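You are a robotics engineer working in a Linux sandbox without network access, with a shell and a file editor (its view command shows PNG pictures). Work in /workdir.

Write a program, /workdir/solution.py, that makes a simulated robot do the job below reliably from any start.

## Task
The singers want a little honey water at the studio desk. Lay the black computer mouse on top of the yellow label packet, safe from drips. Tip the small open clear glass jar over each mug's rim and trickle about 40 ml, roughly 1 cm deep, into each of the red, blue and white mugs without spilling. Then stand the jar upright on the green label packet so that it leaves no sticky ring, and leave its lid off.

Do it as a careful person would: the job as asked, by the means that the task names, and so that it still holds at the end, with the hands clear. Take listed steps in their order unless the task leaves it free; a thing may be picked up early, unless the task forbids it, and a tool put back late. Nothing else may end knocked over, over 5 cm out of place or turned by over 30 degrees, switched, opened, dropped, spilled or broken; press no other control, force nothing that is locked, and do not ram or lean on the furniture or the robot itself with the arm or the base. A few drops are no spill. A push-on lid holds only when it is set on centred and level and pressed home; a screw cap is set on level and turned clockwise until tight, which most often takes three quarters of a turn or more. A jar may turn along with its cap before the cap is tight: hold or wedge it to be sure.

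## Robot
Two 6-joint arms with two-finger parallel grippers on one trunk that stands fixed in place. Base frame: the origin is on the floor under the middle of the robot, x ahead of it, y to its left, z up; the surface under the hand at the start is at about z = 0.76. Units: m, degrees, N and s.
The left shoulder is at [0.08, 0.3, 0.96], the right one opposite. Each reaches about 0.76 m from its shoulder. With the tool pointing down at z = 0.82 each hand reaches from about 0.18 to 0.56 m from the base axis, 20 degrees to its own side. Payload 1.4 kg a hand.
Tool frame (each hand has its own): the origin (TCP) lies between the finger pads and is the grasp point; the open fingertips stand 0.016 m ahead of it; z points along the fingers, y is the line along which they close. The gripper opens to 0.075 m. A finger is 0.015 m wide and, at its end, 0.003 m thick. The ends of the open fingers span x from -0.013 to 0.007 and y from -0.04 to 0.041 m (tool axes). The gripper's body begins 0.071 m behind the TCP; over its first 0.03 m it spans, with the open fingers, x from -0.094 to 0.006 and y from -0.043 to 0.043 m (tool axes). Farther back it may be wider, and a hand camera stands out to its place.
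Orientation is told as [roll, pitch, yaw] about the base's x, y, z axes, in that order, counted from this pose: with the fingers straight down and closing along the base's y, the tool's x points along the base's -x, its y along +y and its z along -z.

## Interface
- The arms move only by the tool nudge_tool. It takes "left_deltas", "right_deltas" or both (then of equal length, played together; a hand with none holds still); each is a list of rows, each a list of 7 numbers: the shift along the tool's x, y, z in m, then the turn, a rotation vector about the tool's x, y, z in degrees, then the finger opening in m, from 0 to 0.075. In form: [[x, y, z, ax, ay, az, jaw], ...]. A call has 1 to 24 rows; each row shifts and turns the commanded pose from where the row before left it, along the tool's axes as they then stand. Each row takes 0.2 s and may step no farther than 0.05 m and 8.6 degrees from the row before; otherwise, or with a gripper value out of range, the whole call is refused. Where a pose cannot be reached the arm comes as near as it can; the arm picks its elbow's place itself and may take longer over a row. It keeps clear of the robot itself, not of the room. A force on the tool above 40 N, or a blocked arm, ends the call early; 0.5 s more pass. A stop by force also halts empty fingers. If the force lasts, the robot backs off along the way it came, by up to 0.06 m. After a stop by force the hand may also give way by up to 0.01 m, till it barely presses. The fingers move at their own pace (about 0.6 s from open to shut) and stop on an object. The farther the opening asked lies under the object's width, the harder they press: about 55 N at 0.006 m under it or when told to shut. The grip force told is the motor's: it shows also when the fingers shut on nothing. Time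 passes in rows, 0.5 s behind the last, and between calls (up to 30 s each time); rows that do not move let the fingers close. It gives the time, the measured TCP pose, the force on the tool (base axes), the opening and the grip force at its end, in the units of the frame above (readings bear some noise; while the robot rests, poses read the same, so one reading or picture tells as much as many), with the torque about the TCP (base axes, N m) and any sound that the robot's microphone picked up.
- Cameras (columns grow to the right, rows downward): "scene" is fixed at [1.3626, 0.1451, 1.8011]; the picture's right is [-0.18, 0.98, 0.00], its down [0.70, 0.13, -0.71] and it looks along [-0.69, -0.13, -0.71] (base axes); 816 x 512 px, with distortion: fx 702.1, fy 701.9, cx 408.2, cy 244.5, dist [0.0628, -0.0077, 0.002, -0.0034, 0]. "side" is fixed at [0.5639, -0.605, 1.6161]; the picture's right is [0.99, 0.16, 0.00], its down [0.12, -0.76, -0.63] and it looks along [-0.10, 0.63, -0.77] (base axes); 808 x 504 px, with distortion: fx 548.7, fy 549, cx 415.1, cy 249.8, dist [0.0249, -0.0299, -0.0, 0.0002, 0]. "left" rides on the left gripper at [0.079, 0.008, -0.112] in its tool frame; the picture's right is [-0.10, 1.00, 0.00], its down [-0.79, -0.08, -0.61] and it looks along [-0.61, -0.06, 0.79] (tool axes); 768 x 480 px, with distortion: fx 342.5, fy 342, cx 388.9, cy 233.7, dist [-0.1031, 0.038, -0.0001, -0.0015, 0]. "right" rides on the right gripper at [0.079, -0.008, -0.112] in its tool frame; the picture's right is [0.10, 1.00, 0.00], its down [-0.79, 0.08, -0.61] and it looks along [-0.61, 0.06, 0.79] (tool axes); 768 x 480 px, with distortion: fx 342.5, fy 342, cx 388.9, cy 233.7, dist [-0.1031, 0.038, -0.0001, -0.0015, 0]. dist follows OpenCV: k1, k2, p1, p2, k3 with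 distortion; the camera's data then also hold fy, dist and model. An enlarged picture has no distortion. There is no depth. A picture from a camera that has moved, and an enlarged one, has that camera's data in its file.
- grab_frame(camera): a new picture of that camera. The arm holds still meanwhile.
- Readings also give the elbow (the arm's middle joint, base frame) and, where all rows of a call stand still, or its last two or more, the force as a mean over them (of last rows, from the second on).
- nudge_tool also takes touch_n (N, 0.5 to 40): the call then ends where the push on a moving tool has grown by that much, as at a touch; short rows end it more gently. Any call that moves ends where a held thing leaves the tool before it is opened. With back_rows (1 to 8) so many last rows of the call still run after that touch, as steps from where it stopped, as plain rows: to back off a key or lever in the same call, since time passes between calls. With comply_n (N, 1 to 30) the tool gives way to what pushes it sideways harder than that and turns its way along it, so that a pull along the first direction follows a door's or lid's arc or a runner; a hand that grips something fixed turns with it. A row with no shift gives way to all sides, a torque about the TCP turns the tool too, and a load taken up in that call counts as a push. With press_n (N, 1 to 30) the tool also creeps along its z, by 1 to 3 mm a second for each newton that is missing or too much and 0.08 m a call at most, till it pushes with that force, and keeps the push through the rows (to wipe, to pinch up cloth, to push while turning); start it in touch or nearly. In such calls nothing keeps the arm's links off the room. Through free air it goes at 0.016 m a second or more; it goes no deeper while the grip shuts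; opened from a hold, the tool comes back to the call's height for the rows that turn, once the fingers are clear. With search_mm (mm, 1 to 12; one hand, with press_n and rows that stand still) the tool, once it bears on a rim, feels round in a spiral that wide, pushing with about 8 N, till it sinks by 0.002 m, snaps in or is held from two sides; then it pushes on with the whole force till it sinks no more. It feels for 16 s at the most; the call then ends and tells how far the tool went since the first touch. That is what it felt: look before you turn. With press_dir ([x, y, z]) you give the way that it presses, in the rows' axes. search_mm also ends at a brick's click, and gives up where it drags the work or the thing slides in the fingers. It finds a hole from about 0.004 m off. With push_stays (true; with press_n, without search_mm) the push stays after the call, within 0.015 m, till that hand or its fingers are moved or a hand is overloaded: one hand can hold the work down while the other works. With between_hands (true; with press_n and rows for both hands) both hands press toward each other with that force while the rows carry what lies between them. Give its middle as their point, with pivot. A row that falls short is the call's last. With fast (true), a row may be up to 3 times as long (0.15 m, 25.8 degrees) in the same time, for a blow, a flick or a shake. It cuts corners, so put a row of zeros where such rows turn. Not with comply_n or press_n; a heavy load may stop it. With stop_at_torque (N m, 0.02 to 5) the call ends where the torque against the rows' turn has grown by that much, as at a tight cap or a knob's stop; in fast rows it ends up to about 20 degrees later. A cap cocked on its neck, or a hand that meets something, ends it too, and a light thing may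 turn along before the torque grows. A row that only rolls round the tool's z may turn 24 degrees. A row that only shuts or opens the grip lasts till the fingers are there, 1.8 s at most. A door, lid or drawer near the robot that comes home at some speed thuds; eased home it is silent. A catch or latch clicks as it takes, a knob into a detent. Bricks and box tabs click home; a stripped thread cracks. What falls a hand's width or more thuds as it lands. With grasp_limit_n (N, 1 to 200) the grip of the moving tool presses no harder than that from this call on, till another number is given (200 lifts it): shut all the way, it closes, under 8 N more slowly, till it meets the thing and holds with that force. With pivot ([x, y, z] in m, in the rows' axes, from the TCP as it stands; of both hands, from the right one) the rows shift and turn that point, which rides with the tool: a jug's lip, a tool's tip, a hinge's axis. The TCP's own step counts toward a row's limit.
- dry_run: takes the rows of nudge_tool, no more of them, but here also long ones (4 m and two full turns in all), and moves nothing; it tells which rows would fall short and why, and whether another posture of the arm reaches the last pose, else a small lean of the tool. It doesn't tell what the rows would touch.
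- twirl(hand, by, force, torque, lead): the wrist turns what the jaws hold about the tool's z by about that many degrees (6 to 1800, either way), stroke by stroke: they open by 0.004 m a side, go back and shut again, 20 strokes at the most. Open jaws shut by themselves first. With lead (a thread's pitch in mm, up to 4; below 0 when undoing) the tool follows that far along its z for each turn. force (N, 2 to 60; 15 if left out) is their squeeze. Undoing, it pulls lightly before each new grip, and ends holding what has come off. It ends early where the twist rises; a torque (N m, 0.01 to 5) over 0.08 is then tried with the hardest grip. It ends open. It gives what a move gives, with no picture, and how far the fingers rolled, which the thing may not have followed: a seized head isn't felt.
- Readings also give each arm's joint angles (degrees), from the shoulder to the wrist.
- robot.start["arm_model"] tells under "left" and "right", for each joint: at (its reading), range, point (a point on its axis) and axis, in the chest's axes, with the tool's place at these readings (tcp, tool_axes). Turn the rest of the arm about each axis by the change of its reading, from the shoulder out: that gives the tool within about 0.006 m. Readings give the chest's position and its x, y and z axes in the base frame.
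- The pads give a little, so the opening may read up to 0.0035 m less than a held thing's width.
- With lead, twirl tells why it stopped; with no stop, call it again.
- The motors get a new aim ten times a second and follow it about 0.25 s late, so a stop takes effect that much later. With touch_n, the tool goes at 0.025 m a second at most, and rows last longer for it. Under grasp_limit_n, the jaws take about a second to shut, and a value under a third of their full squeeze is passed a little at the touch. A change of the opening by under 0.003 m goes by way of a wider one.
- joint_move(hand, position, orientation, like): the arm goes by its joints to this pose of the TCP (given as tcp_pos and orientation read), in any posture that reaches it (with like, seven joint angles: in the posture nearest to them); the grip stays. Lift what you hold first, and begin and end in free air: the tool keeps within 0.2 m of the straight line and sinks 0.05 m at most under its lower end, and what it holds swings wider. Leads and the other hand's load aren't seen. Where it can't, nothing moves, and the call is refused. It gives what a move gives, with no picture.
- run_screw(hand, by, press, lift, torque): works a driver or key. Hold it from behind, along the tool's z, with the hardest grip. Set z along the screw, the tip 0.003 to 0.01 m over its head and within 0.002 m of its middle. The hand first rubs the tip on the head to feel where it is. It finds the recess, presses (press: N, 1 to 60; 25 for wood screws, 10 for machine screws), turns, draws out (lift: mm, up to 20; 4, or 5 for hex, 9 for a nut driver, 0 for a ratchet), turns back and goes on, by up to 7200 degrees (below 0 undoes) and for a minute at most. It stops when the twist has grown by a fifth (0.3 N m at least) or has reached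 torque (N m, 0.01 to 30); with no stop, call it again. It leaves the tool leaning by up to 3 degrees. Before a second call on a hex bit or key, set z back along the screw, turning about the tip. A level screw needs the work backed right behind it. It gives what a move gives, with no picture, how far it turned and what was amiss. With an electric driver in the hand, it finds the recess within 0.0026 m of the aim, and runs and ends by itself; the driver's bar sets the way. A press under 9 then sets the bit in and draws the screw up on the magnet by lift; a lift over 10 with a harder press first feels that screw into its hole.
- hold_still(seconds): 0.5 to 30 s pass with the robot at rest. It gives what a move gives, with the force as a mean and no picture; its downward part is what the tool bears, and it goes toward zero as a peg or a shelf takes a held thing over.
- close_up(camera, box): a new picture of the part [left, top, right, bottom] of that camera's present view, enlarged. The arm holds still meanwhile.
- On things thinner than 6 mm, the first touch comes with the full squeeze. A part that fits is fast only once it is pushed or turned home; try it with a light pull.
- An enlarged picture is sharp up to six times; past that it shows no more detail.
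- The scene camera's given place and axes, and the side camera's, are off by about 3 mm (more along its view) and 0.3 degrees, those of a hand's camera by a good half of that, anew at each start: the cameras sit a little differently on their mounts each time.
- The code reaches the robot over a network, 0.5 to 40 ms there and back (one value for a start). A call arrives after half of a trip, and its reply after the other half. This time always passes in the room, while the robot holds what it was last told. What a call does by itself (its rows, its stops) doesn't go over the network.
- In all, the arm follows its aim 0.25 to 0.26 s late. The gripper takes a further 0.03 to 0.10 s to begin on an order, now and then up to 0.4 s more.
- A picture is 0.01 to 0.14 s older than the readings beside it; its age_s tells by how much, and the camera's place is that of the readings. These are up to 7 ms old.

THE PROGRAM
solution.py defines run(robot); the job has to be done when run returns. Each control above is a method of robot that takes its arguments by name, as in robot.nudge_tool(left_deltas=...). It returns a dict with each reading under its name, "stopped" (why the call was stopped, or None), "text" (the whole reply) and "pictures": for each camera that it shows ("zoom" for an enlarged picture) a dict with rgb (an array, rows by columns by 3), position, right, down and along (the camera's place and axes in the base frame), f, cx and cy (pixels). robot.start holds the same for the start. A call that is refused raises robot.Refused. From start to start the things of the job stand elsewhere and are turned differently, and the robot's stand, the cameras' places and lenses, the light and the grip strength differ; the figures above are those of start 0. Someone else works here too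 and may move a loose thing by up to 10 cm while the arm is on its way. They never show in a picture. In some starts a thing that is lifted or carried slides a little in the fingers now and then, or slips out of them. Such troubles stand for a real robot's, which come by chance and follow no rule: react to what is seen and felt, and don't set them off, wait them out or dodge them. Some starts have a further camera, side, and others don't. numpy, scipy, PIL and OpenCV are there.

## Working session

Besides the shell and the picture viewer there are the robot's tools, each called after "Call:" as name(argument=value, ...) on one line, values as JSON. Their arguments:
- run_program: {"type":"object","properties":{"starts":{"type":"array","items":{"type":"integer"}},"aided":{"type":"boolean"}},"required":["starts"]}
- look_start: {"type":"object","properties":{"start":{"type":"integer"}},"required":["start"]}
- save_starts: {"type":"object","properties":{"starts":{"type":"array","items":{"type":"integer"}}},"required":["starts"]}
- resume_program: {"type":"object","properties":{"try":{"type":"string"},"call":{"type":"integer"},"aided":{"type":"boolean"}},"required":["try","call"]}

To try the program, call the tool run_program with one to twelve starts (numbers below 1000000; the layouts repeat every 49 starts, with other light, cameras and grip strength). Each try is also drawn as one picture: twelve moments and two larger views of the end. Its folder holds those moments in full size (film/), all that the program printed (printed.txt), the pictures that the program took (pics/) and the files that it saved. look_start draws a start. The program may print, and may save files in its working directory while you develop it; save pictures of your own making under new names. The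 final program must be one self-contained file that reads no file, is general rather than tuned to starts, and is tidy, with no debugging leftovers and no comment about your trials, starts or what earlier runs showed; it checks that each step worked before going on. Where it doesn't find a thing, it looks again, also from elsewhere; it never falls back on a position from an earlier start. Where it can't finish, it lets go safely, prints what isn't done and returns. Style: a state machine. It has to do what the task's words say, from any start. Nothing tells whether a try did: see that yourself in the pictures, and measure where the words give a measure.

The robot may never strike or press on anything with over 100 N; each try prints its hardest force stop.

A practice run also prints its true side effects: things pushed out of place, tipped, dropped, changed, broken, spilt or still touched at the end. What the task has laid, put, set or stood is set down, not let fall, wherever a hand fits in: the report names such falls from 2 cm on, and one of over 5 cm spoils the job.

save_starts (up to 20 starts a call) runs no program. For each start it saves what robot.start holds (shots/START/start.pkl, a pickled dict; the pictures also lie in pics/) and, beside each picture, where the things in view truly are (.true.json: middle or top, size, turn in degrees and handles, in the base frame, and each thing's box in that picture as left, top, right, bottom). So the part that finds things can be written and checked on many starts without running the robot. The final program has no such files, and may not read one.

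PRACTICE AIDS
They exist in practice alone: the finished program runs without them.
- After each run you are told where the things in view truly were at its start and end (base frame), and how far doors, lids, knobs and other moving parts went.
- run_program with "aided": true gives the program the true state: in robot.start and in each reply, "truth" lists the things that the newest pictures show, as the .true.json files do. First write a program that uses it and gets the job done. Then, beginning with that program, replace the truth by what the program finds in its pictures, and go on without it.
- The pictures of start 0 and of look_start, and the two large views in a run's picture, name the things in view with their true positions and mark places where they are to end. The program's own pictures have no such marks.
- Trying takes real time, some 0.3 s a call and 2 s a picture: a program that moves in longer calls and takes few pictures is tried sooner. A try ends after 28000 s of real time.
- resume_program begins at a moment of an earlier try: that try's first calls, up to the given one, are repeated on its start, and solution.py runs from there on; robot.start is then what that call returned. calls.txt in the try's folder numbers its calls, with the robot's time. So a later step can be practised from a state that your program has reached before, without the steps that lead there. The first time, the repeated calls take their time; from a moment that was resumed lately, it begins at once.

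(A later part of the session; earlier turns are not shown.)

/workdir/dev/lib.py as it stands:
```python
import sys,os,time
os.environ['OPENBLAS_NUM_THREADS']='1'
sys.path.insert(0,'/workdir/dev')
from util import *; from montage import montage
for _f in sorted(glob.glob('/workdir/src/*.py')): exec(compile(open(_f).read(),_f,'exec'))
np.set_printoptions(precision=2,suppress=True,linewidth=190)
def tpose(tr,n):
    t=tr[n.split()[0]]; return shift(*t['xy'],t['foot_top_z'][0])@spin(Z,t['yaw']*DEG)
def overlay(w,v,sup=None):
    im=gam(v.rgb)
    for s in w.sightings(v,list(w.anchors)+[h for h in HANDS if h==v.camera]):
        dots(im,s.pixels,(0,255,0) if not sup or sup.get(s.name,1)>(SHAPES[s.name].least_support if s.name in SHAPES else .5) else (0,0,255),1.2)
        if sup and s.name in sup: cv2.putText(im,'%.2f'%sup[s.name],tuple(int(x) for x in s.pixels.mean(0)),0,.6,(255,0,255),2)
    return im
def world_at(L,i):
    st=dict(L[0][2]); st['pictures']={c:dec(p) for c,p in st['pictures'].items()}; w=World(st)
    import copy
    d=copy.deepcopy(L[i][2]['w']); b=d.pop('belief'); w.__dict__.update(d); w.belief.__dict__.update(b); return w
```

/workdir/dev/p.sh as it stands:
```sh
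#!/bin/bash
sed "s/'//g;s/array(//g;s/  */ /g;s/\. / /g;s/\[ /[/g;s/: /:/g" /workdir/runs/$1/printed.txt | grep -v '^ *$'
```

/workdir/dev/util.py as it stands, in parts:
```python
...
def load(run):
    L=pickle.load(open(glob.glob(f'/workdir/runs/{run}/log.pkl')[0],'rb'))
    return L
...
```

Call:
run_program(starts=[15,1037,2012,3040,4023,5005,6040,7024,8015,9018,10005,11047], aided=true)

```text
start 15: the program ran to its end; ended at 220 s after 162 calls; force stops 0; side effects: none; picture: runs/019_start15/film.png
truly, at the start (base frame, m): computer mouse middle [0.617, 0.277, 0.777], turned 8.0 degrees; label packet middle [0.433, 0.05, 0.77], turned 99.0 degrees; honey jar middle [0.575, 0.003, 0.808], turned 140.0 degrees; mug middle [0.773, -0.047, 0.807], turned -67.0 degrees; mug middle [0.774, -0.271, 0.807], turned -4.0 degrees; mug middle [0.574, -0.389, 0.807], turned -70.0 degrees; label packet middle [0.597, -0.214, 0.77], turned -78.0 degrees; enter key middle [0.576, 0.394, 0.779], slid to -0.0 (shut 0.0, open 0.002); space key middle [0.543, 0.541, 0.779], slid to -0.0 (shut 0.0, open 0.002); computer keyboard middle [0.585, 0.53, 0.772], turned -90.0 degrees; lid middle [0.7, -0.4, 0.767], turned -90.0 degrees; desk writing board middle [0.658, -0.203, 0.679], slid to 0.0 (shut 0.0, open 0.32); keyboard d five key middle [0.804, 0.287, 0.8], turned to -0.0 degrees (shut 0.0, open 2.0); keyboard a four key middle [0.804, 0.362, 0.8], turned to -0.0 degrees (shut 0.0, open 2.0); keyboard c five key middle [0.813, 0.314, 0.8], turned to -0.0 degrees (shut 0.0, open 2.0); keyboard g five key middle [0.804, 0.212, 0.8], turned to -0.0 degrees (shut 0.0, open 2.0)
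truly, at the end (base frame, m): computer mouse middle [0.433, 0.051, 0.797], turned 0.0 degrees; label packet middle [0.433, 0.05, 0.77], turned 99.0 degrees; honey jar middle [0.601, -0.212, 0.828], turned 64.0 degrees; mug middle [0.773, -0.047, 0.807], turned -67.0 degrees; mug middle [0.774, -0.271, 0.807], turned -4.0 degrees; mug middle [0.574, -0.389, 0.807], turned -70.0 degrees; label packet middle [0.597, -0.214, 0.77], turned -78.0 degrees; space key middle [0.543, 0.541, 0.779], slid to -0.0 (shut 0.0, open 0.002); computer keyboard middle [0.585, 0.53, 0.772], turned -90.0 degrees; enter key middle [0.576, 0.394, 0.779], slid to -0.0 (shut 0.0, open 0.002)
truly, parts that move: enter key slides from 0 (shut) to 2 (open) mm: -0 at the start, -0 to -0 on the way, -0 at the end; space key slides from 0 (shut) to 2 (open) mm: -0 at the start, -0 to -0 on the way, -0 at the end; desk writing board slides from 0 (shut) to 320 (open) mm: 0 at the start, 0 to 0 on the way, 0 at the end; keyboard d five key turns from 0 (shut) to 2 (open) degrees: -0 at the start, -0 to -0 on the way, -0 at the end; keyboard a four key turns from 0 (shut) to 2 (open) degrees: -0 at the start, -0 to -0 on the way, -0 at the end; keyboard c five key turns from 0 (shut) to 2 (open) degrees: -0 at the start, -0 to -0 on the way, -0 at the end; keyboard g five key turns from 0 (shut) to 2 (open) degrees: -0 at the start, -0 to -0 on the way, -0 at the end; keyboard b four key turns from 0 (shut) to 2 (open) degrees: -0 at the start, -0 to -0 on the way, -0 at the end

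start 1037: the program ran to its end; ended at 228 s after 161 calls; force stops 0; side effects: none; picture: runs/019_start1037/film.png
truly, at the start (base frame, m): computer mouse middle [0.587, 0.245, 0.777], turned 4.0 degrees; label packet middle [0.382, 0.079, 0.77], turned -16.0 degrees; honey jar middle [0.361, -0.05, 0.808], turned -33.0 degrees; mug middle [0.634, 0.067, 0.807], turned -170.0 degrees; mug middle [0.62, -0.215, 0.807], turned 154.0 degrees; mug middle [0.442, -0.216, 0.807], turned -145.0 degrees; label packet middle [0.562, -0.06, 0.77], turned 132.0 degrees; enter key middle [0.476, 0.444, 0.779], slid to -0.0 (shut 0.0, open 0.002); lid middle [0.6, -0.35, 0.767], turned -90.0 degrees; desk writing board middle [0.558, -0.153, 0.679], slid to 0.0 (shut 0.0, open 0.32); space key middle [0.443, 0.591, 0.779], slid to -0.0 (shut 0.0, open 0.002); computer keyboard middle [0.485, 0.58, 0.772], turned -90.0 degrees; keyboard g five key middle [0.704, 0.262, 0.8], turned to -0.0 degrees (shut 0.0, open 2.0); keyboard d five key middle [0.704, 0.337, 0.8], turned to -0.0 degrees (shut 0.0, open 2.0); keyboard a five key middle [0.704, 0.237, 0.8], turned to -0.0 degrees (shut 0.0, open 2.0); keyboard f five key middle [0.713, 0.289, 0.8], turned to -0.0 degrees (shut 0.0, open 2.0)
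truly, at the end (base frame, m): computer mouse middle [0.389, 0.076, 0.797], turned 63.0 degrees; label packet middle [0.382, 0.081, 0.77], turned -17.0 degrees; honey jar middle [0.561, -0.06, 0.828], turned -100.0 degrees; mug middle [0.634, 0.067, 0.807], turned -170.0 degrees; mug middle [0.62, -0.215, 0.807], turned 154.0 degrees; mug middle [0.442, -0.216, 0.807], turned -145.0 degrees; label packet middle [0.562, -0.06, 0.77], turned 131.0 degrees; space key middle [0.443, 0.591, 0.779], slid to -0.0 (shut 0.0, open 0.002); computer keyboard middle [0.485, 0.58, 0.772], turned -90.0 degrees; enter key middle [0.476, 0.444, 0.779], slid to -0.0 (shut 0.0, open 0.002); lid middle [0.6, -0.35, 0.767], turned -90.0 degrees
truly, parts that move: enter key slides from 0 (shut) to 2 (open) mm: -0 at the start, -0 to -0 on the way, -0 at the end; desk writing board slides from 0 (shut) to 320 (open) mm: 0 at the start, 0 to 0 on the way, 0 at the end; space key slides from 0 (shut) to 2 (open) mm: -0 at the start, -0 to -0 on the way, -0 at the end; keyboard g five key turns from 0 (shut) to 2 (open) degrees: -0 at the start, -0 to -0 on the way, -0 at the end; keyboard d five key turns from 0 (shut) to 2 (open) degrees: -0 at the start, -0 to -0 on the way, -0 at the end; keyboard a five key turns from 0 (shut) to 2 (open) degrees: -0 at the start, -0 to -0 on the way, -0 at the end; keyboard f five key turns from 0 (shut) to 2 (open) degrees: -0 at the start, -0 to -0 on the way, -0 at the end; keyboard e five key turns from 0 (shut) to 2 (open) degrees: -0 at the start, -0 to -0 on the way, -0 at the end

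start 2012: the program ran to its end; ended at 218 s after 165 calls; force stops 0; side effects: none; picture: runs/019_start2012/film.png
truly, at the start (base frame, m): computer mouse middle [0.467, 0.198, 0.777], turned -170.0 degrees; label packet middle [0.412, 0.057, 0.77], turned -177.0 degrees; honey jar middle [0.42, -0.043, 0.808], turned 12.0 degrees; mug middle [0.621, 0.054, 0.807], turned -80.0 degrees; mug middle [0.712, -0.193, 0.807], turned -95.0 degrees; mug middle [0.449, -0.207, 0.807], turned 5.0 degrees; label packet middle [0.612, -0.074, 0.77], turned 9.0 degrees; enter key middle [0.526, 0.444, 0.779], slid to -0.0 (shut 0.0, open 0.002); lid middle [0.65, -0.35, 0.767], turned -90.0 degrees; space key middle [0.493, 0.591, 0.779], slid to -0.0 (shut 0.0, open 0.002); computer keyboard middle [0.535, 0.58, 0.772], turned -90.0 degrees; keyboard g five key middle [0.754, 0.262, 0.8], turned to -0.0 degrees (shut 0.0, open 2.0); keyboard d five key middle [0.754, 0.337, 0.8], turned to -0.0 degrees (shut 0.0, open 2.0); keyboard a five key middle [0.754, 0.237, 0.8], turned to -0.0 degrees (shut 0.0, open 2.0); keyboard f five key middle [0.763, 0.289, 0.8], turned to -0.0 degrees (shut 0.0, open 2.0); keyboard e five key middle [0.763, 0.31, 0.8], turned to -0.0 degrees (shut 0.0, open 2.0)
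truly, at the end (base frame, m): computer mouse middle [0.414, 0.06, 0.797], turned -88.0 degrees; label packet middle [0.412, 0.061, 0.77], turned -179.0 degrees; honey jar middle [0.614, -0.074, 0.828], turned 46.0 degrees; mug middle [0.621, 0.054, 0.807], turned -80.0 degrees; mug middle [0.712, -0.193, 0.807], turned -95.0 degrees; mug middle [0.449, -0.207, 0.807], turned 5.0 degrees; label packet middle [0.612, -0.074, 0.77], turned 9.0 degrees; space key middle [0.493, 0.591, 0.779], slid to -0.0 (shut 0.0, open 0.002); enter key middle [0.526, 0.444, 0.779], slid to -0.0 (shut 0.0, open 0.002); computer keyboard middle [0.535, 0.58, 0.772], turned -90.0 degrees
truly, parts that move: enter key slides from 0 (shut) to 2 (open) mm: -0 at the start, -0 to -0 on the way, -0 at the end; space key slides from 0 (shut) to 2 (open) mm: -0 at the start, -0 to -0 on the way, -0 at the end; keyboard g five key turns from 0 (shut) to 2 (open) degrees: -0 at the start, -0 to -0 on the way, -0 at the end; keyboard d five key turns from 0 (shut) to 2 (open) degrees: -0 at the start, -0 to -0 on the way, -0 at the end; keyboard a five key turns from 0 (shut) to 2 (open) degrees: -0 at the start, -0 to -0 on the way, -0 at the end; keyboard f five key turns from 0 (shut) to 2 (open) degrees: -0 at the start, -0 to -0 on the way, -0 at the end; keyboard e five key turns from 0 (shut) to 2 (open) degrees: -0 at the start, -0 to -0 on the way, -0 at the end; keyboard b five key turns from 0 (shut) to 2 (open) degrees: -0 at the start, -0 to -0 on the way, -0 at the end

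start 3040: the program ran to its end; ended at 221 s after 164 calls; force stops 0; side effects: none; picture: runs/019_start3040/film.png
truly, at the start (base frame, m): computer mouse middle [0.422, 0.248, 0.777], turned 59.0 degrees; label packet middle [0.462, 0.112, 0.77], turned -3.0 degrees; honey jar middle [0.4, -0.038, 0.808], turned 166.0 degrees; mug middle [0.686, 0.084, 0.807], turned -50.0 degrees; mug middle [0.621, -0.175, 0.807], turned 161.0 degrees; mug middle [0.466, -0.267, 0.807], turned -4.0 degrees; label packet middle [0.536, -0.065, 0.77], turned 172.0 degrees; lid middle [0.6, -0.3, 0.767], turned -90.0 degrees; enter key middle [0.476, 0.494, 0.779], slid to -0.0 (shut 0.0, open 0.002); keyboard a five key middle [0.704, 0.287, 0.8], turned to -0.0 degrees (shut 0.0, open 2.0); keyboard g five key middle [0.704, 0.312, 0.8], turned to -0.0 degrees (shut 0.0, open 2.0); keyboard b five key middle [0.713, 0.26, 0.8], turned to -0.0 degrees (shut 0.0, open 2.0); keyboard f five key middle [0.713, 0.339, 0.8], turned to -0.0 degrees (shut 0.0, open 2.0); keyboard d five key middle [0.704, 0.387, 0.8], turned to -0.0 degrees (shut 0.0, open 2.0); keyboard e five key middle [0.713, 0.36, 0.8], turned to -0.0 degrees (shut 0.0, open 2.0); keyboard c six key middle [0.718, 0.237, 0.8], turned to -0.0 degrees (shut 0.0, open 2.0)
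truly, at the end (base frame, m): computer mouse middle [0.465, 0.113, 0.797], turned 87.0 degrees; label packet middle [0.463, 0.116, 0.77], turned -2.0 degrees; honey jar middle [0.538, -0.065, 0.828], turned 91.0 degrees; mug middle [0.686, 0.084, 0.807], turned -50.0 degrees; mug middle [0.621, -0.175, 0.807], turned 161.0 degrees; mug middle [0.466, -0.267, 0.807], turned -4.0 degrees; label packet middle [0.536, -0.065, 0.77], turned 172.0 degrees; space key middle [0.443, 0.641, 0.779], slid to -0.0 (shut 0.0, open 0.002); enter key middle [0.476, 0.494, 0.779], slid to -0.0 (shut 0.0, open 0.002); computer keyboard middle [0.485, 0.63, 0.772], turned -90.0 degrees
truly, parts that move: enter key slides from 0 (shut) to 2 (open) mm: -0 at the start, -0 to -0 on the way, -0 at the end; keyboard a five key turns from 0 (shut) to 2 (open) degrees: -0 at the start, -0 to -0 on the way, -0 at the end; keyboard g five key turns from 0 (shut) to 2 (open) degrees: -0 at the start, -0 to -0 on the way, -0 at the end; keyboard b five key turns from 0 (shut) to 2 (open) degrees: -0 at the start, -0 to -0 on the way, -0 at the end; keyboard f five key turns from 0 (shut) to 2 (open) degrees: -0 at the start, -0 to -0 on the way, -0 at the end; keyboard d five key turns from 0 (shut) to 2 (open) degrees: -0 at the start, -0 to -0 on the way, -0 at the end; keyboard e five key turns from 0 (shut) to 2 (open) degrees: -0 at the start, -0 to -0 on the way, -0 at the end; keyboard c six key turns from 0 (shut) to 2 (open) degrees: -0 at the start, -0 to -0 on the way, -0 at the end

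start 4023: the program ran to its end; ended at 213 s after 161 calls; force stops 0; side effects: none; picture: runs/019_start4023/film.png
truly, at the start (base frame, m): computer mouse middle [0.61, 0.216, 0.777], turned -96.0 degrees; label packet middle [0.392, 0.146, 0.77], turned 74.0 degrees; honey jar middle [0.507, 0.078, 0.808], turned -178.0 degrees; mug middle [0.715, 0.078, 0.807], turned 101.0 degrees; mug middle [0.592, -0.157, 0.807], turned 21.0 degrees; mug middle [0.445, -0.157, 0.807], turned -122.0 degrees; label packet middle [0.59, -0.01, 0.77], turned 0.0 degrees; enter key middle [0.526, 0.494, 0.779], slid to -0.0 (shut 0.0, open 0.002); lid middle [0.65, -0.3, 0.767], turned -90.0 degrees; keyboard g five key middle [0.754, 0.312, 0.8], turned to -0.0 degrees (shut 0.0, open 2.0); keyboard a five key middle [0.754, 0.287, 0.8], turned to -0.0 degrees (shut 0.0, open 2.0); space key middle [0.493, 0.641, 0.779], slid to -0.0 (shut 0.0, open 0.002); computer keyboard middle [0.535, 0.63, 0.772], turned -90.0 degrees; keyboard d five key middle [0.754, 0.387, 0.8], turned to -0.0 degrees (shut 0.0, open 2.0); keyboard f five key middle [0.763, 0.339, 0.8], turned to -0.0 degrees (shut 0.0, open 2.0); keyboard b five key middle [0.763, 0.26, 0.8], turned to -0.0 degrees (shut 0.0, open 2.0)
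truly, at the end (base frame, m): computer mouse middle [0.39, 0.144, 0.797], turned 164.0 degrees; label packet middle [0.391, 0.146, 0.77], turned 74.0 degrees; honey jar middle [0.592, -0.01, 0.828], turned -179.0 degrees; mug middle [0.715, 0.078, 0.807], turned 101.0 degrees; mug middle [0.592, -0.157, 0.807], turned 21.0 degrees; mug middle [0.445, -0.157, 0.807], turned -122.0 degrees; label packet middle [0.59, -0.01, 0.77], turned 0.0 degrees; space key middle [0.493, 0.641, 0.779], slid to -0.0 (shut 0.0, open 0.002); enter key middle [0.526, 0.494, 0.779], slid to -0.0 (shut 0.0, open 0.002); computer keyboard middle [0.535, 0.63, 0.772], turned -90.0 degrees
truly, parts that move: enter key slides from 0 (shut) to 2 (open) mm: -0 at the start, -0 to -0 on the way, -0 at the end; keyboard g five key turns from 0 (shut) to 2 (open) degrees: -0 at the start, -0 to -0 on the way, -0 at the end; keyboard a five key turns from 0 (shut) to 2 (open) degrees: -0 at the start, -0 to -0 on the way, -0 at the end; space key slides from 0 (shut) to 2 (open) mm: -0 at the start, -0 to -0 on the way, -0 at the end; keyboard d five key turns from 0 (shut) to 2 (open) degrees: -0 at the start, -0 to -0 on the way, -0 at the end; keyboard f five key turns from 0 (shut) to 2 (open) degrees: -0 at the start, -0 to -0 on the way, -0 at the end; keyboard b five key turns from 0 (shut) to 2 (open) degrees: -0 at the start, -0 to -0 on the way, -0 at the end; keyboard e five key turns from 0 (shut) to 2 (open) degrees: -0 at the start, -0 to -0 on the way, -0 at the end

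start 5005: the program ran to its end; ended at 255 s after 190 calls; force stops 0; side effects: none; picture: runs/019_start5005/film.png
truly, at the start (base frame, m): computer mouse middle [0.409, 0.212, 0.777], turned 89.0 degrees; label packet middle [0.449, 0.091, 0.77], turned 138.0 degrees; honey jar middle [0.374, -0.057, 0.808], turned -99.0 degrees; mug middle [0.661, 0.071, 0.807], turned -178.0 degrees; mug middle [0.654, -0.152, 0.807], turned 1.0 degrees; mug middle [0.486, -0.189, 0.807], turned -85.0 degrees; label packet middle [0.58, -0.053, 0.77], turned -4.0 degrees; enter key middle [0.476, 0.444, 0.779], slid to -0.0 (shut 0.0, open 0.002); lid middle [0.6, -0.35, 0.767], turned -90.0 degrees; desk writing board middle [0.558, -0.153, 0.679], slid to 0.0 (shut 0.0, open 0.32); space key middle [0.443, 0.591, 0.779], slid to -0.0 (shut 0.0, open 0.002); computer keyboard middle [0.485, 0.58, 0.772], turned -90.0 degrees; keyboard g five key middle [0.704, 0.262, 0.8], turned to -0.0 degrees (shut 0.0, open 2.0); keyboard d five key middle [0.704, 0.337, 0.8], turned to -0.0 degrees (shut 0.0, open 2.0); keyboard a five key middle [0.704, 0.237, 0.8], turned to -0.0 degrees (shut 0.0, open 2.0); keyboard f five key middle [0.713, 0.289, 0.8], turned to -0.0 degrees (shut 0.0, open 2.0)
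truly, at the end (base frame, m): computer mouse middle [0.45, 0.093, 0.797], turned 49.0 degrees; label packet middle [0.452, 0.093, 0.77], turned 137.0 degrees; honey jar middle [0.582, -0.052, 0.828], turned -142.0 degrees; mug middle [0.661, 0.071, 0.807], turned -178.0 degrees; mug middle [0.653, -0.167, 0.807], turned 26.0 degrees; mug middle [0.486, -0.189, 0.807], turned -85.0 degrees; label packet middle [0.58, -0.053, 0.77], turned -4.0 degrees; space key middle [0.443, 0.591, 0.779], slid to -0.0 (shut 0.0, open 0.002); enter key middle [0.476, 0.444, 0.779], slid to -0.0 (shut 0.0, open 0.002); computer keyboard middle [0.485, 0.58, 0.772], turned -90.0 degrees
truly, parts that move: enter key slides from 0 (shut) to 2 (open) mm: -0 at the start, -0 to -0 on the way, -0 at the end; desk writing board slides from 0 (shut) to 320 (open) mm: 0 at the start, 0 to 0 on the way, 0 at the end; space key slides from 0 (shut) to 2 (open) mm: -0 at the start, -0 to -0 on the way, -0 at the end; keyboard g five key turns from 0 (shut) to 2 (open) degrees: -0 at the start, -0 to -0 on the way, -0 at the end; keyboard d five key turns from 0 (shut) to 2 (open) degrees: -0 at the start, -0 to -0 on the way, -0 at the end; keyboard a five key turns from 0 (shut) to 2 (open) degrees: -0 at the start, -0 to -0 on the way, -0 at the end; keyboard f five key turns from 0 (shut) to 2 (open) degrees: -0 at the start, -0 to -0 on the way, -0 at the end; keyboard e five key turns from 0 (shut) to 2 (open) degrees: -0 at the start, -0 to -0 on the way, -0 at the end

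start 6040: the program ran to its end; ended at 216 s after 174 calls; force stops 0; side effects: none; picture: runs/019_start6040/film.png
truly, at the start (base frame, m): computer mouse middle [0.163, 0.505, 0.777], turned 122.0 degrees; label packet middle [0.254, 0.385, 0.77], turned -40.0 degrees; honey jar middle [0.335, 0.276, 0.808], turned -150.0 degrees; mug middle [0.354, 0.518, 0.807], turned 141.0 degrees; mug middle [0.617, 0.327, 0.807], turned -34.0 degrees; mug middle [0.533, 0.072, 0.807], turned 162.0 degrees; label packet middle [0.485, 0.372, 0.77], turned 41.0 degrees; enter key middle [0.058, 0.686, 0.779], slid to -0.0 (shut 0.0, open 0.002); keyboard d five key middle [0.295, 0.772, 0.8], turned to -0.0 degrees (shut 0.0, open 2.0); keyboard g five key middle [0.348, 0.719, 0.8], turned to -0.0 degrees (shut 0.0, open 2.0); keyboard e five key middle [0.32, 0.758, 0.8], turned to -0.0 degrees (shut 0.0, open 2.0); keyboard f five key middle [0.335, 0.743, 0.8], turned to -0.0 degrees (shut 0.0, open 2.0); keyboard a five key middle [0.366, 0.701, 0.8], turned to -0.0 degrees (shut 0.0, open 2.0); keyboard c five key middle [0.282, 0.796, 0.8], turned to -0.0 degrees (shut 0.0, open 2.0); keyboard b four key middle [0.267, 0.812, 0.8], turned to -0.0 degrees (shut 0.0, open 2.0); keyboard b five key middle [0.391, 0.688, 0.8], turned to -0.0 degrees (shut 0.0, open 2.0)
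truly, at the end (base frame, m): computer mouse middle [0.255, 0.387, 0.797], turned 50.0 degrees; label packet middle [0.256, 0.388, 0.77], turned -40.0 degrees; honey jar middle [0.485, 0.372, 0.828], turned -110.0 degrees; mug middle [0.354, 0.518, 0.807], turned 141.0 degrees; mug middle [0.617, 0.327, 0.807], turned -34.0 degrees; mug middle [0.533, 0.072, 0.807], turned 162.0 degrees; label packet middle [0.485, 0.372, 0.77], turned 41.0 degrees; keyboard a five key middle [0.366, 0.701, 0.8], turned to -0.0 degrees (shut 0.0, open 2.0); keyboard b five key middle [0.391, 0.688, 0.8], turned to -0.0 degrees (shut 0.0, open 2.0); keyboard c six key middle [0.411, 0.675, 0.8], turned to -0.0 degrees (shut 0.0, open 2.0); keyboard g five key middle [0.348, 0.719, 0.8], turned to -0.0 degrees (shut 0.0, open 2.0); keyboard f five key middle [0.335, 0.743, 0.8], turned to -0.0 degrees (shut 0.0, open 2.0); keyboard a sharp five key middle [0.403, 0.72, 0.808], turned to -0.0 degrees (shut 0.0, open 2.0); keyboard g sharp five key middle [0.385, 0.738, 0.808], turned to -0.0 degrees (shut 0.0, open 2.0); keyboard e five key middle [0.32, 0.758, 0.8], turned to -0.0 degrees (shut 0.0, open 2.0); keyboard f sharp five key middle [0.367, 0.756, 0.808], turned to -0.0 degrees (shut 0.0, open 2.0)
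truly, parts that move: enter key slides from 0 (shut) to 2 (open) mm: -0 at the start, -0 to -0 on the way, -0 at the end; keyboard d five key turns from 0 (shut) to 2 (open) degrees: -0 at the start, -0 to -0 on the way, -0 at the end; keyboard g five key turns from 0 (shut) to 2 (open) degrees: -0 at the start, -0 to -0 on the way, -0 at the end; keyboard e five key turns from 0 (shut) to 2 (open) degrees: -0 at the start, -0 to -0 on the way, -0 at the end; keyboard f five key turns from 0 (shut) to 2 (open) degrees: -0 at the start, -0 to -0 on the way, -0 at the end; keyboard a five key turns from 0 (shut) to 2 (open) degrees: -0 at the start, -0 to -0 on the way, -0 at the end; keyboard c five key turns from 0 (shut) to 2 (open) degrees: -0 at the start, -0 to -0 on the way, -0 at the end; keyboard b four key turns from 0 (shut) to 2 (open) degrees: -0 at the start, -0 to -0 on the way, -0 at the end

start 7024: the program ran to its end; ended at 297 s after 226 calls; force stops 0; side effects: none; picture: runs/019_start7024/film.png
truly, at the start (base frame, m): computer mouse middle [0.525, 0.222, 0.777], turned 86.0 degrees; label packet middle [0.521, 0.127, 0.77], turned -178.0 degrees; honey jar middle [0.454, 0.004, 0.808], turned -130.0 degrees; mug middle [0.768, 0.048, 0.807], turned -97.0 degrees; mug middle [0.7, -0.12, 0.807], turned -5.0 degrees; mug middle [0.575, -0.275, 0.807], turned 171.0 degrees; label packet middle [0.64, -0.01, 0.77], turned 0.0 degrees; enter key middle [0.576, 0.494, 0.779], slid to -0.0 (shut 0.0, open 0.002); lid middle [0.7, -0.3, 0.767], turned -90.0 degrees; space key middle [0.543, 0.641, 0.779], slid to -0.0 (shut 0.0, open 0.002); desk writing board middle [0.658, -0.103, 0.679], slid to 0.0 (shut 0.0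, open 0.32); computer keyboard middle [0.585, 0.63, 0.772], turned -90.0 degrees; keyboard g five key middle [0.804, 0.312, 0.8], turned to -0.0 degrees (shut 0.0, open 2.0); keyboard a five key middle [0.804, 0.287, 0.8], turned to -0.0 degrees (shut 0.0, open 2.0); keyboard d five key middle [0.804, 0.387, 0.8], turned to -0.0 degrees (shut 0.0, open 2.0); keyboard f five key middle [0.813, 0.339, 0.8], turned to -0.0 degrees (shut 0.0, open 2.0)
truly, at the end (base frame, m): computer mouse middle [0.52, 0.128, 0.797], turned 92.0 degrees; label packet middle [0.521, 0.127, 0.77], turned -178.0 degrees; honey jar middle [0.642, -0.011, 0.828], turned 150.0 degrees; mug middle [0.768, 0.048, 0.807], turned -97.0 degrees; mug middle [0.7, -0.12, 0.807], turned -4.0 degrees; mug middle [0.575, -0.275, 0.807], turned 171.0 degrees; label packet middle [0.64, -0.01, 0.77], turned 0.0 degrees; space key middle [0.543, 0.641, 0.779], slid to -0.0 (shut 0.0, open 0.002); enter key middle [0.576, 0.494, 0.779], slid to -0.0 (shut 0.0, open 0.002); computer keyboard middle [0.585, 0.63, 0.772], turned -90.0 degrees
truly, parts that move: enter key slides from 0 (shut) to 2 (open) mm: -0 at the start, -0 to -0 on the way, -0 at the end; space key slides from 0 (shut) to 2 (open) mm: -0 at the start, -0 to -0 on the way, -0 at the end; desk writing board slides from 0 (shut) to 320 (open) mm: 0 at the start, 0 to 0 on the way, 0 at the end; keyboard g five key turns from 0 (shut) to 2 (open) degrees: -0 at the start, -0 to -0 on the way, -0 at the end; keyboard a five key turns from 0 (shut) to 2 (open) degrees: -0 at the start, -0 to -0 on the way, -0 at the end; keyboard d five key turns from 0 (shut) to 2 (open) degrees: -0 at the start, -0 to -0 on the way, -0 at the end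; keyboard f five key turns from 0 (shut) to 2 (open) degrees: -0 at the start, -0 to -0 on the way, -0 at the end; keyboard b five key turns from 0 (shut) to 2 (open) degrees: -0 at the start, -0 to -0 on the way, -0 at the end

start 8015: the program ran to its end; ended at 283 s after 200 calls; force stops 0; side effects: none; picture: runs/019_start8015/film.png
truly, at the start (base frame, m): computer mouse middle [0.568, 0.226, 0.777], turned -177.0 degrees; label packet middle [0.402, 0.093, 0.77], turned 111.0 degrees; honey jar middle [0.549, 0.086, 0.808], turned 75.0 degrees; mug middle [0.703, 0.086, 0.807], turned 3.0 degrees; mug middle [0.716, -0.072, 0.807], turned -80.0 degrees; mug middle [0.414, -0.103, 0.807], turned 162.0 degrees; label packet middle [0.55, -0.042, 0.77], turned -103.0 degrees; enter key middle [0.526, 0.494, 0.779], slid to -0.0 (shut 0.0, open 0.002); lid middle [0.65, -0.3, 0.767], turned -90.0 degrees; keyboard g five key middle [0.754, 0.312, 0.8], turned to -0.0 degrees (shut 0.0, open 2.0); keyboard a five key middle [0.754, 0.287, 0.8], turned to -0.0 degrees (shut 0.0, open 2.0); space key middle [0.493, 0.641, 0.779], slid to -0.0 (shut 0.0, open 0.002); keyboard d five key middle [0.754, 0.387, 0.8], turned to -0.0 degrees (shut 0.0, open 2.0); keyboard f five key middle [0.763, 0.339, 0.8], turned to -0.0 degrees (shut 0.0, open 2.0); keyboard b five key middle [0.763, 0.26, 0.8], turned to -0.0 degrees (shut 0.0, open 2.0); computer keyboard middle [0.535, 0.63, 0.772], turned -90.0 degrees
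truly, at the end (base frame, m): computer mouse middle [0.403, 0.092, 0.797], turned -170.0 degrees; label packet middle [0.402, 0.093, 0.77], turned 111.0 degrees; honey jar middle [0.548, -0.042, 0.828], turned 126.0 degrees; mug middle [0.703, 0.086, 0.807], turned 3.0 degrees; mug middle [0.716, -0.072, 0.807], turned -80.0 degrees; mug middle [0.414, -0.103, 0.807], turned 162.0 degrees; label packet middle [0.55, -0.042, 0.77], turned -103.0 degrees; space key middle [0.493, 0.641, 0.779], slid to -0.0 (shut 0.0, open 0.002); enter key middle [0.526, 0.494, 0.779], slid to -0.0 (shut 0.0, open 0.002); computer keyboard middle [0.535, 0.63, 0.772], turned -90.0 degrees
truly, parts that move: enter key slides from 0 (shut) to 2 (open) mm: -0 at the start, -0 to -0 on the way, -0 at the end; keyboard g five key turns from 0 (shut) to 2 (open) degrees: -0 at the start, -0 to -0 on the way, -0 at the end; keyboard a five key turns from 0 (shut) to 2 (open) degrees: -0 at the start, -0 to -0 on the way, -0 at the end; space key slides from 0 (shut) to 2 (open) mm: -0 at the start, -0 to -0 on the way, -0 at the end; keyboard d five key turns from 0 (shut) to 2 (open) degrees: -0 at the start, -0 to -0 on the way, -0 at the end; keyboard f five key turns from 0 (shut) to 2 (open) degrees: -0 at the start, -0 to -0 on the way, -0 at the end; keyboard b five key turns from 0 (shut) to 2 (open) degrees: -0 at the start, -0 to -0 on the way, -0 at the end; keyboard e five key turns from 0 (shut) to 2 (open) degrees: -0 at the start, -0 to -0 on the way, -0 at the end

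start 9018: the program ran to its end; ended at 327 s after 245 calls; force stops 0; side effects: none; picture: runs/019_start9018/film.png
truly, at the start (base frame, m): computer mouse middle [0.422, 0.248, 0.777], turned 59.0 degrees; label packet middle [0.462, 0.112, 0.77], turned -3.0 degrees; honey jar middle [0.4, -0.038, 0.808], turned 166.0 degrees; mug middle [0.686, 0.084, 0.807], turned -50.0 degrees; mug middle [0.621, -0.175, 0.807], turned 161.0 degrees; mug middle [0.466, -0.267, 0.807], turned -4.0 degrees; label packet middle [0.536, -0.065, 0.77], turned 172.0 degrees; lid middle [0.6, -0.3, 0.767], turned -90.0 degrees; enter key middle [0.476, 0.494, 0.779], slid to -0.0 (shut 0.0, open 0.002); keyboard a five key middle [0.704, 0.287, 0.8], turned to -0.0 degrees (shut 0.0, open 2.0); keyboard g five key middle [0.704, 0.312, 0.8], turned to -0.0 degrees (shut 0.0, open 2.0); keyboard b five key middle [0.713, 0.26, 0.8], turned to -0.0 degrees (shut 0.0, open 2.0); keyboard f five key middle [0.713, 0.339, 0.8], turned to -0.0 degrees (shut 0.0, open 2.0); keyboard d five key middle [0.704, 0.387, 0.8], turned to -0.0 degrees (shut 0.0, open 2.0); keyboard e five key middle [0.713, 0.36, 0.8], turned to -0.0 degrees (shut 0.0, open 2.0); keyboard c six key middle [0.718, 0.237, 0.8], turned to -0.0 degrees (shut 0.0, open 2.0)
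truly, at the end (base frame, m): computer mouse middle [0.464, 0.116, 0.797], turned 87.0 degrees; label packet middle [0.462, 0.116, 0.77], turned -3.0 degrees; honey jar middle [0.537, -0.066, 0.828], turned 93.0 degrees; mug middle [0.683, 0.085, 0.807], turned -55.0 degrees; mug middle [0.621, -0.175, 0.807], turned 161.0 degrees; mug middle [0.466, -0.267, 0.807], turned -3.0 degrees; label packet middle [0.536, -0.065, 0.77], turned 172.0 degrees; space key middle [0.443, 0.641, 0.779], slid to -0.0 (shut 0.0, open 0.002); enter key middle [0.476, 0.494, 0.779], slid to -0.0 (shut 0.0, open 0.002); computer keyboard middle [0.485, 0.63, 0.772], turned -90.0 degrees
truly, parts that move: enter key slides from 0 (shut) to 2 (open) mm: -0 at the start, -0 to -0 on the way, -0 at the end; keyboard a five key turns from 0 (shut) to 2 (open) degrees: -0 at the start, -0 to -0 on the way, -0 at the end; keyboard g five key turns from 0 (shut) to 2 (open) degrees: -0 at the start, -0 to -0 on the way, -0 at the end; keyboard b five key turns from 0 (shut) to 2 (open) degrees: -0 at the start, -0 to -0 on the way, -0 at the end; keyboard f five key turns from 0 (shut) to 2 (open) degrees: -0 at the start, -0 to -0 on the way, -0 at the end; keyboard d five key turns from 0 (shut) to 2 (open) degrees: -0 at the start, -0 to -0 on the way, -0 at the end; keyboard e five key turns from 0 (shut) to 2 (open) degrees: -0 at the start, -0 to -0 on the way, -0 at the end; keyboard c six key turns from 0 (shut) to 2 (open) degrees: -0 at the start, -0 to -0 on the way, -0 at the end

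start 10005: the program ran to its end; ended at 251 s after 186 calls; force stops 0; side effects: none; picture: runs/019_start10005/film.png
truly, at the start (base frame, m): computer mouse middle [0.481, 0.286, 0.777], turned -87.0 degrees; label packet middle [0.402, 0.138, 0.77], turned 168.0 degrees; honey jar middle [0.449, -0.027, 0.808], turned -139.0 degrees; mug middle [0.559, 0.12, 0.807], turned -63.0 degrees; mug middle [0.678, -0.123, 0.807], turned -32.0 degrees; mug middle [0.375, -0.154, 0.807], turned 166.0 degrees; label packet middle [0.551, -0.105, 0.77], turned -84.0 degrees; enter key middle [0.476, 0.494, 0.779], slid to -0.0 (shut 0.0, open 0.002); lid middle [0.6, -0.3, 0.767], turned -90.0 degrees; keyboard g five key middle [0.704, 0.312, 0.8], turned to -0.0 degrees (shut 0.0, open 2.0); keyboard a five key middle [0.704, 0.287, 0.8], turned to -0.0 degrees (shut 0.0, open 2.0); keyboard f five key middle [0.713, 0.339, 0.8], turned to -0.0 degrees (shut 0.0, open 2.0); keyboard d five key middle [0.704, 0.387, 0.8], turned to -0.0 degrees (shut 0.0, open 2.0); keyboard b five key middle [0.713, 0.26, 0.8], turned to -0.0 degrees (shut 0.0, open 2.0); keyboard e five key middle [0.713, 0.36, 0.8], turned to -0.0 degrees (shut 0.0, open 2.0); keyboard c six key middle [0.718, 0.237, 0.8], turned to -0.0 degrees (shut 0.0, open 2.0)
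truly, at the end (base frame, m): computer mouse middle [0.407, 0.139, 0.797], turned -103.0 degrees; label packet middle [0.403, 0.14, 0.77], turned 167.0 degrees; honey jar middle [0.552, -0.104, 0.828], turned 168.0 degrees; mug middle [0.559, 0.12, 0.807], turned -63.0 degrees; mug middle [0.678, -0.123, 0.807], turned -32.0 degrees; mug middle [0.375, -0.154, 0.807], turned 166.0 degrees; label packet middle [0.551, -0.105, 0.77], turned -84.0 degrees; space key middle [0.443, 0.641, 0.779], slid to -0.0 (shut 0.0, open 0.002); enter key middle [0.476, 0.494, 0.779], slid to -0.0 (shut 0.0, open 0.002); computer keyboard middle [0.485, 0.63, 0.772], turned -90.0 degrees
truly, parts that move: enter key slides from 0 (shut) to 2 (open) mm: -0 at the start, -0 to -0 on the way, -0 at the end; keyboard g five key turns from 0 (shut) to 2 (open) degrees: -0 at the start, -0 to -0 on the way, -0 at the end; keyboard a five key turns from 0 (shut) to 2 (open) degrees: -0 at the start, -0 to -0 on the way, -0 at the end; keyboard f five key turns from 0 (shut) to 2 (open) degrees: -0 at the start, -0 to -0 on the way, -0 at the end; keyboard d five key turns from 0 (shut) to 2 (open) degrees: -0 at the start, -0 to -0 on the way, -0 at the end; keyboard b five key turns from 0 (shut) to 2 (open) degrees: -0 at the start, -0 to -0 on the way, -0 at the end; keyboard e five key turns from 0 (shut) to 2 (open) degrees: -0 at the start, -0 to -0 on the way, -0 at the end; keyboard c six key turns from 0 (shut) to 2 (open) degrees: -0 at the start, -0 to -0 on the way, -0 at the end

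start 11047: the program ran to its end; ended at 211 s after 149 calls; force stops 0; side effects: none; picture: runs/019_start11047/film.png
truly, at the start (base frame, m): computer mouse middle [0.444, 0.339, 0.777], turned -128.0 degrees; label packet middle [0.4, 0.121, 0.77], turned 153.0 degrees; honey jar middle [0.548, 0.118, 0.808], turned 59.0 degrees; mug middle [0.687, 0.114, 0.807], turned 153.0 degrees; mug middle [0.647, -0.123, 0.807], turned 104.0 degrees; mug middle [0.44, -0.288, 0.807], turned -159.0 degrees; label packet middle [0.59, -0.01, 0.77], turned 0.0 degrees; enter key middle [0.526, 0.494, 0.779], slid to -0.0 (shut 0.0, open 0.002); lid middle [0.65, -0.3, 0.767], turned -90.0 degrees; keyboard g five key middle [0.754, 0.312, 0.8], turned to -0.0 degrees (shut 0.0, open 2.0); keyboard a five key middle [0.754, 0.287, 0.8], turned to -0.0 degrees (shut 0.0, open 2.0); space key middle [0.493, 0.641, 0.779], slid to -0.0 (shut 0.0, open 0.002); keyboard f five key middle [0.763, 0.339, 0.8], turned to -0.0 degrees (shut 0.0, open 2.0); keyboard b five key middle [0.763, 0.26, 0.8], turned to -0.0 degrees (shut 0.0, open 2.0); keyboard d five key middle [0.754, 0.387, 0.8], turned to -0.0 degrees (shut 0.0, open 2.0); computer keyboard middle [0.535, 0.63, 0.772], turned -90.0 degrees
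truly, at the end (base frame, m): computer mouse middle [0.401, 0.124, 0.797], turned -118.0 degrees; label packet middle [0.401, 0.124, 0.77], turned 151.0 degrees; honey jar middle [0.591, -0.008, 0.828], turned 80.0 degrees; mug middle [0.687, 0.114, 0.807], turned 153.0 degrees; mug middle [0.647, -0.123, 0.807], turned 104.0 degrees; mug middle [0.44, -0.288, 0.807], turned -159.0 degrees; label packet middle [0.59, -0.01, 0.77], turned 0.0 degrees; space key middle [0.493, 0.641, 0.779], slid to -0.0 (shut 0.0, open 0.002); enter key middle [0.526, 0.494, 0.779], slid to -0.0 (shut 0.0, open 0.002); computer keyboard middle [0.535, 0.63, 0.772], turned -90.0 degrees
truly, parts that move: enter key slides from 0 (shut) to 2 (open) mm: -0 at the start, -0 to -0 on the way, -0 at the end; keyboard g five key turns from 0 (shut) to 2 (open) degrees: -0 at the start, -0 to -0 on the way, -0 at the end; keyboard a five key turns from 0 (shut) to 2 (open) degrees: -0 at the start, -0 to -0 on the way, -0 at the end; space key slides from 0 (shut) to 2 (open) mm: -0 at the start, -0 to -0 on the way, -0 at the end; keyboard f five key turns from 0 (shut) to 2 (open) degrees: -0 at the start, -0 to -0 on the way, -0 at the end; keyboard b five key turns from 0 (shut) to 2 (open) degrees: -0 at the start, -0 to -0 on the way, -0 at the end; keyboard d five key turns from 0 (shut) to 2 (open) degrees: -0 at the start, -0 to -0 on the way, -0 at the end; keyboard e five key turns from 0 (shut) to 2 (open) degrees: -0 at the start, -0 to -0 on the way, -0 at the end
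```

```bash
cd /workdir; for r in runs/019_*; do echo $r $(dev/p.sh $(basename $r) | grep -E "^(NO SIDE|[A-Z_]+:|Not|The job|\{|plan|== recover)|slide.*True" | cut -c1-62 | tr '\n' '|'); done; cd dev; cat > t30.py <<'E'
# when did things move (truth)
from lib import *
for run in sys.argv[1:]:
    L=load(run); K={}
    for i,(n,k,r) in enumerate(L):
        for x in r.get('truth') or []:
            if x['name'] in('mug','label packet','lid'):
                c=np.r_[x['centre'],x['yaw']]; ks=[q for q in K if q[0]==x['name'] and np.linalg.norm(K[q][:2]-c[:2])<.07]
                if not ks: K[x['name'],len(K)]=c; continue
                d=c-K[ks[0]]; d[3]=(d[3]+180)%360-180
                if np.abs(d[:3]).max()>.0015 or abs(d[3])>(1.5 if 'label' in x['name'] else .5): print(run,i,n,x['name'],c,d*[1e3,1e3,1e3,1]); K[ks[0]]=c
E
python3 t30.py 019_start{5005,7024,9018,8015,10005}
```

```text
runs/019_start10005 plan mouse 2.5 left [75 0 0.]|TAKE:not where it was:mouse|== recover 34 left mouse []|plan mouse 3.3 left [55 0 0.]|plan jar 0.1 right 46 3 True| 153 slide right True [-6 -0.8 47 ] dip 29.3 lean 0.4 true 0 [|The job is done.|{red:39, blue:39, white:40}|
runs/019_start1037 plan mouse 5.5 left [50 0 12.]|plan jar 0.7 right 46 3 True| 98 slide right True [-0.7 -0.7 48.9] dip 28.5 lean 0.3 true 1|The job is done.|{red:39, blue:40, white:42}|
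runs/019_start11047 NO SIDE|plan mouse 2.5 left [75 0 0.]|plan jar 5.9 left 46 3 True|The job is done.|{red:38, blue:42, white:41}|
runs/019_start15 NO SIDE|plan mouse 10.0 left [54.9 3 12 ]|plan jar 13.1 right 57 3 True|The job is done.|{red:36, blue:42, white:41}|
runs/019_start2012 plan mouse 2.6 left [65 0 0.]|plan jar 0.0 right 46 3 True| 94 slide right True [-2.4 -1.8 48.2] dip 29.3 lean 53.2 true | 115 slide right True [-3.9 -2.8 47.4] dip 29.9 lean 1.1 true | 132 slide right True [-3.5 -2.5 47.2] dip 29.8 lean 0.5 true |The job is done.|{red:39, blue:40, white:39}|
runs/019_start3040 plan mouse 2.5 left [75 0 0.]|plan jar 6.5 right 52 3 True| 98 slide right True [-1.1 -0.8 52.4] dip 24.4 lean 1.1 true 1| 114 slide right True [0.4 0.3 52.5] dip 24.8 lean 0.1 true 0 |The job is done.|{red:41, blue:40, white:40}|
runs/019_start4023 plan mouse 2.7 left [60 0 0.]|plan jar 1.5 left 46 3 True| 112 slide left True [-4.1 -0.9 47 ] dip 29.8 lean 0.7 true 0 |The job is done.|{red:42, blue:41, white:39}|
runs/019_start5005 plan mouse 2.5 left [75 0 0.]|plan jar 4.0 right 52 3 True| 108 slide scene True [1.2 0.5 52.5] dip 49.0 lean 19.7 true 2| 108 slide right True [5.3 2.4 46.4] dip 49.0 lean 19.7 true 2|POUR:not where it was:second mug|== recover 112 right jar [red, blue, white]| 128 slide scene True [5.3 2.4 46.4] dip 25.3 lean 23.0 true 2| 128 slide right True [-0.6 -0.3 53.4] dip 25.3 lean 23.0 true| 138 slide right True [-2.5 -1.1 54.9] dip 24.8 lean 59.8 true|The job is done.|{red:41, blue:40, white:40}|
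runs/019_start6040 plan mouse 2.5 left [75 0 0.]|plan jar 0.3 left 46 3 True|The job is done.|{red:43, blue:40, white:39}|
runs/019_start7024 plan mouse 2.5 left [75 0 0.]|plan jar 23.5 left 52 1 False| 111 slide left True [-6.2 4.5 52.3] dip 24.8 lean 0.8 true 0 |plan jar 0.0 right 46 2 True| 190 slide right True [-1.1 -4.3 43 ] dip 29.4 lean 0.4 true 0|The job is done.|{red:40, blue:41, white:40}|
runs/019_start8015 NO SIDE|plan mouse 3.9 left [60 0 6.]|TAKE:not where it was:mouse|== recover 28 left mouse []|plan mouse 15.3 left [59.9 3 12 ]|plan jar 6.3 right 46 3 True| 127 slide right True [-3.2 -2.3 49.4] dip 30.1 lean 53.1 true|The job is done.|{red:38, blue:41, white:39}|
runs/019_start9018 plan mouse 2.5 left [75 0 0.]|plan jar 6.4 right 46 3 True| 80 slide right True [-3.7 -2.7 51 ] dip 28.9 lean 0.5 true 2 | 90 slide scene True [-2.2 -1.6 55.5] dip 36.1 lean 52.3 true | 90 slide right True [-1.5 -1.1 52.4] dip 36.1 lean 52.3 true |POUR:the jar slid in the fingers|== recover 90 right jar [red, blue, white]|POUR:the jar has to be gripped anew|== recover 93 right jar []| 99 slide scene True [-0.8 -0.6 52 ] dip 40.1 lean 5.3 true 4 |plan jar 6.5 right 52 3 True| 150 slide right True [-0 -0 52.8] dip 24.5 lean 0.2 true 0 [5| 154 slide right True [-2.9 -2.1 56.5] dip 24.4 lean 0.9 true | 159 slide right True [-2 -1.4 57.1] dip 24.6 lean 1.4 true 1 | 169 slide right True [-2.3 -1.7 57.3] dip 25.5 lean 52.6 true| 190 slide right True [-3.8 -2.7 57.2] dip 25.7 lean 60.4 true|The job is done.|{red:40, blue:39, white:41}|
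019_start5005 47 nudge_tool label packet [  0.45   0.09   0.77 137.  ] [ 3.  2.  0. -1.]
019_start5005 105 nudge_tool mug [ 0.66 -0.17  0.81 26.  ] [  4. -18.   3.  25.]
019_start5005 107 close_up mug [ 0.65 -0.17  0.81 26.  ] [-5.  3. -2.  0.]
019_start7024 169 nudge_tool mug [ 0.7  -0.12  0.81 -4.  ] [0. 0. 0. 1.]
019_start9018 49 nudge_tool label packet [ 0.46  0.12  0.77 -3.  ] [0. 4. 0. 0.]
019_start9018 92 nudge_tool mug [  0.68   0.09   0.81 -55.  ] [-3.  1.  0. -5.]
019_start9018 206 nudge_tool mug [ 0.47 -0.27  0.81 -3.  ] [0. 0. 0. 1.]
019_start10005 76 nudge_tool label packet [  0.4    0.14   0.77 167.  ] [ 1.  2.  0. -1.]
```

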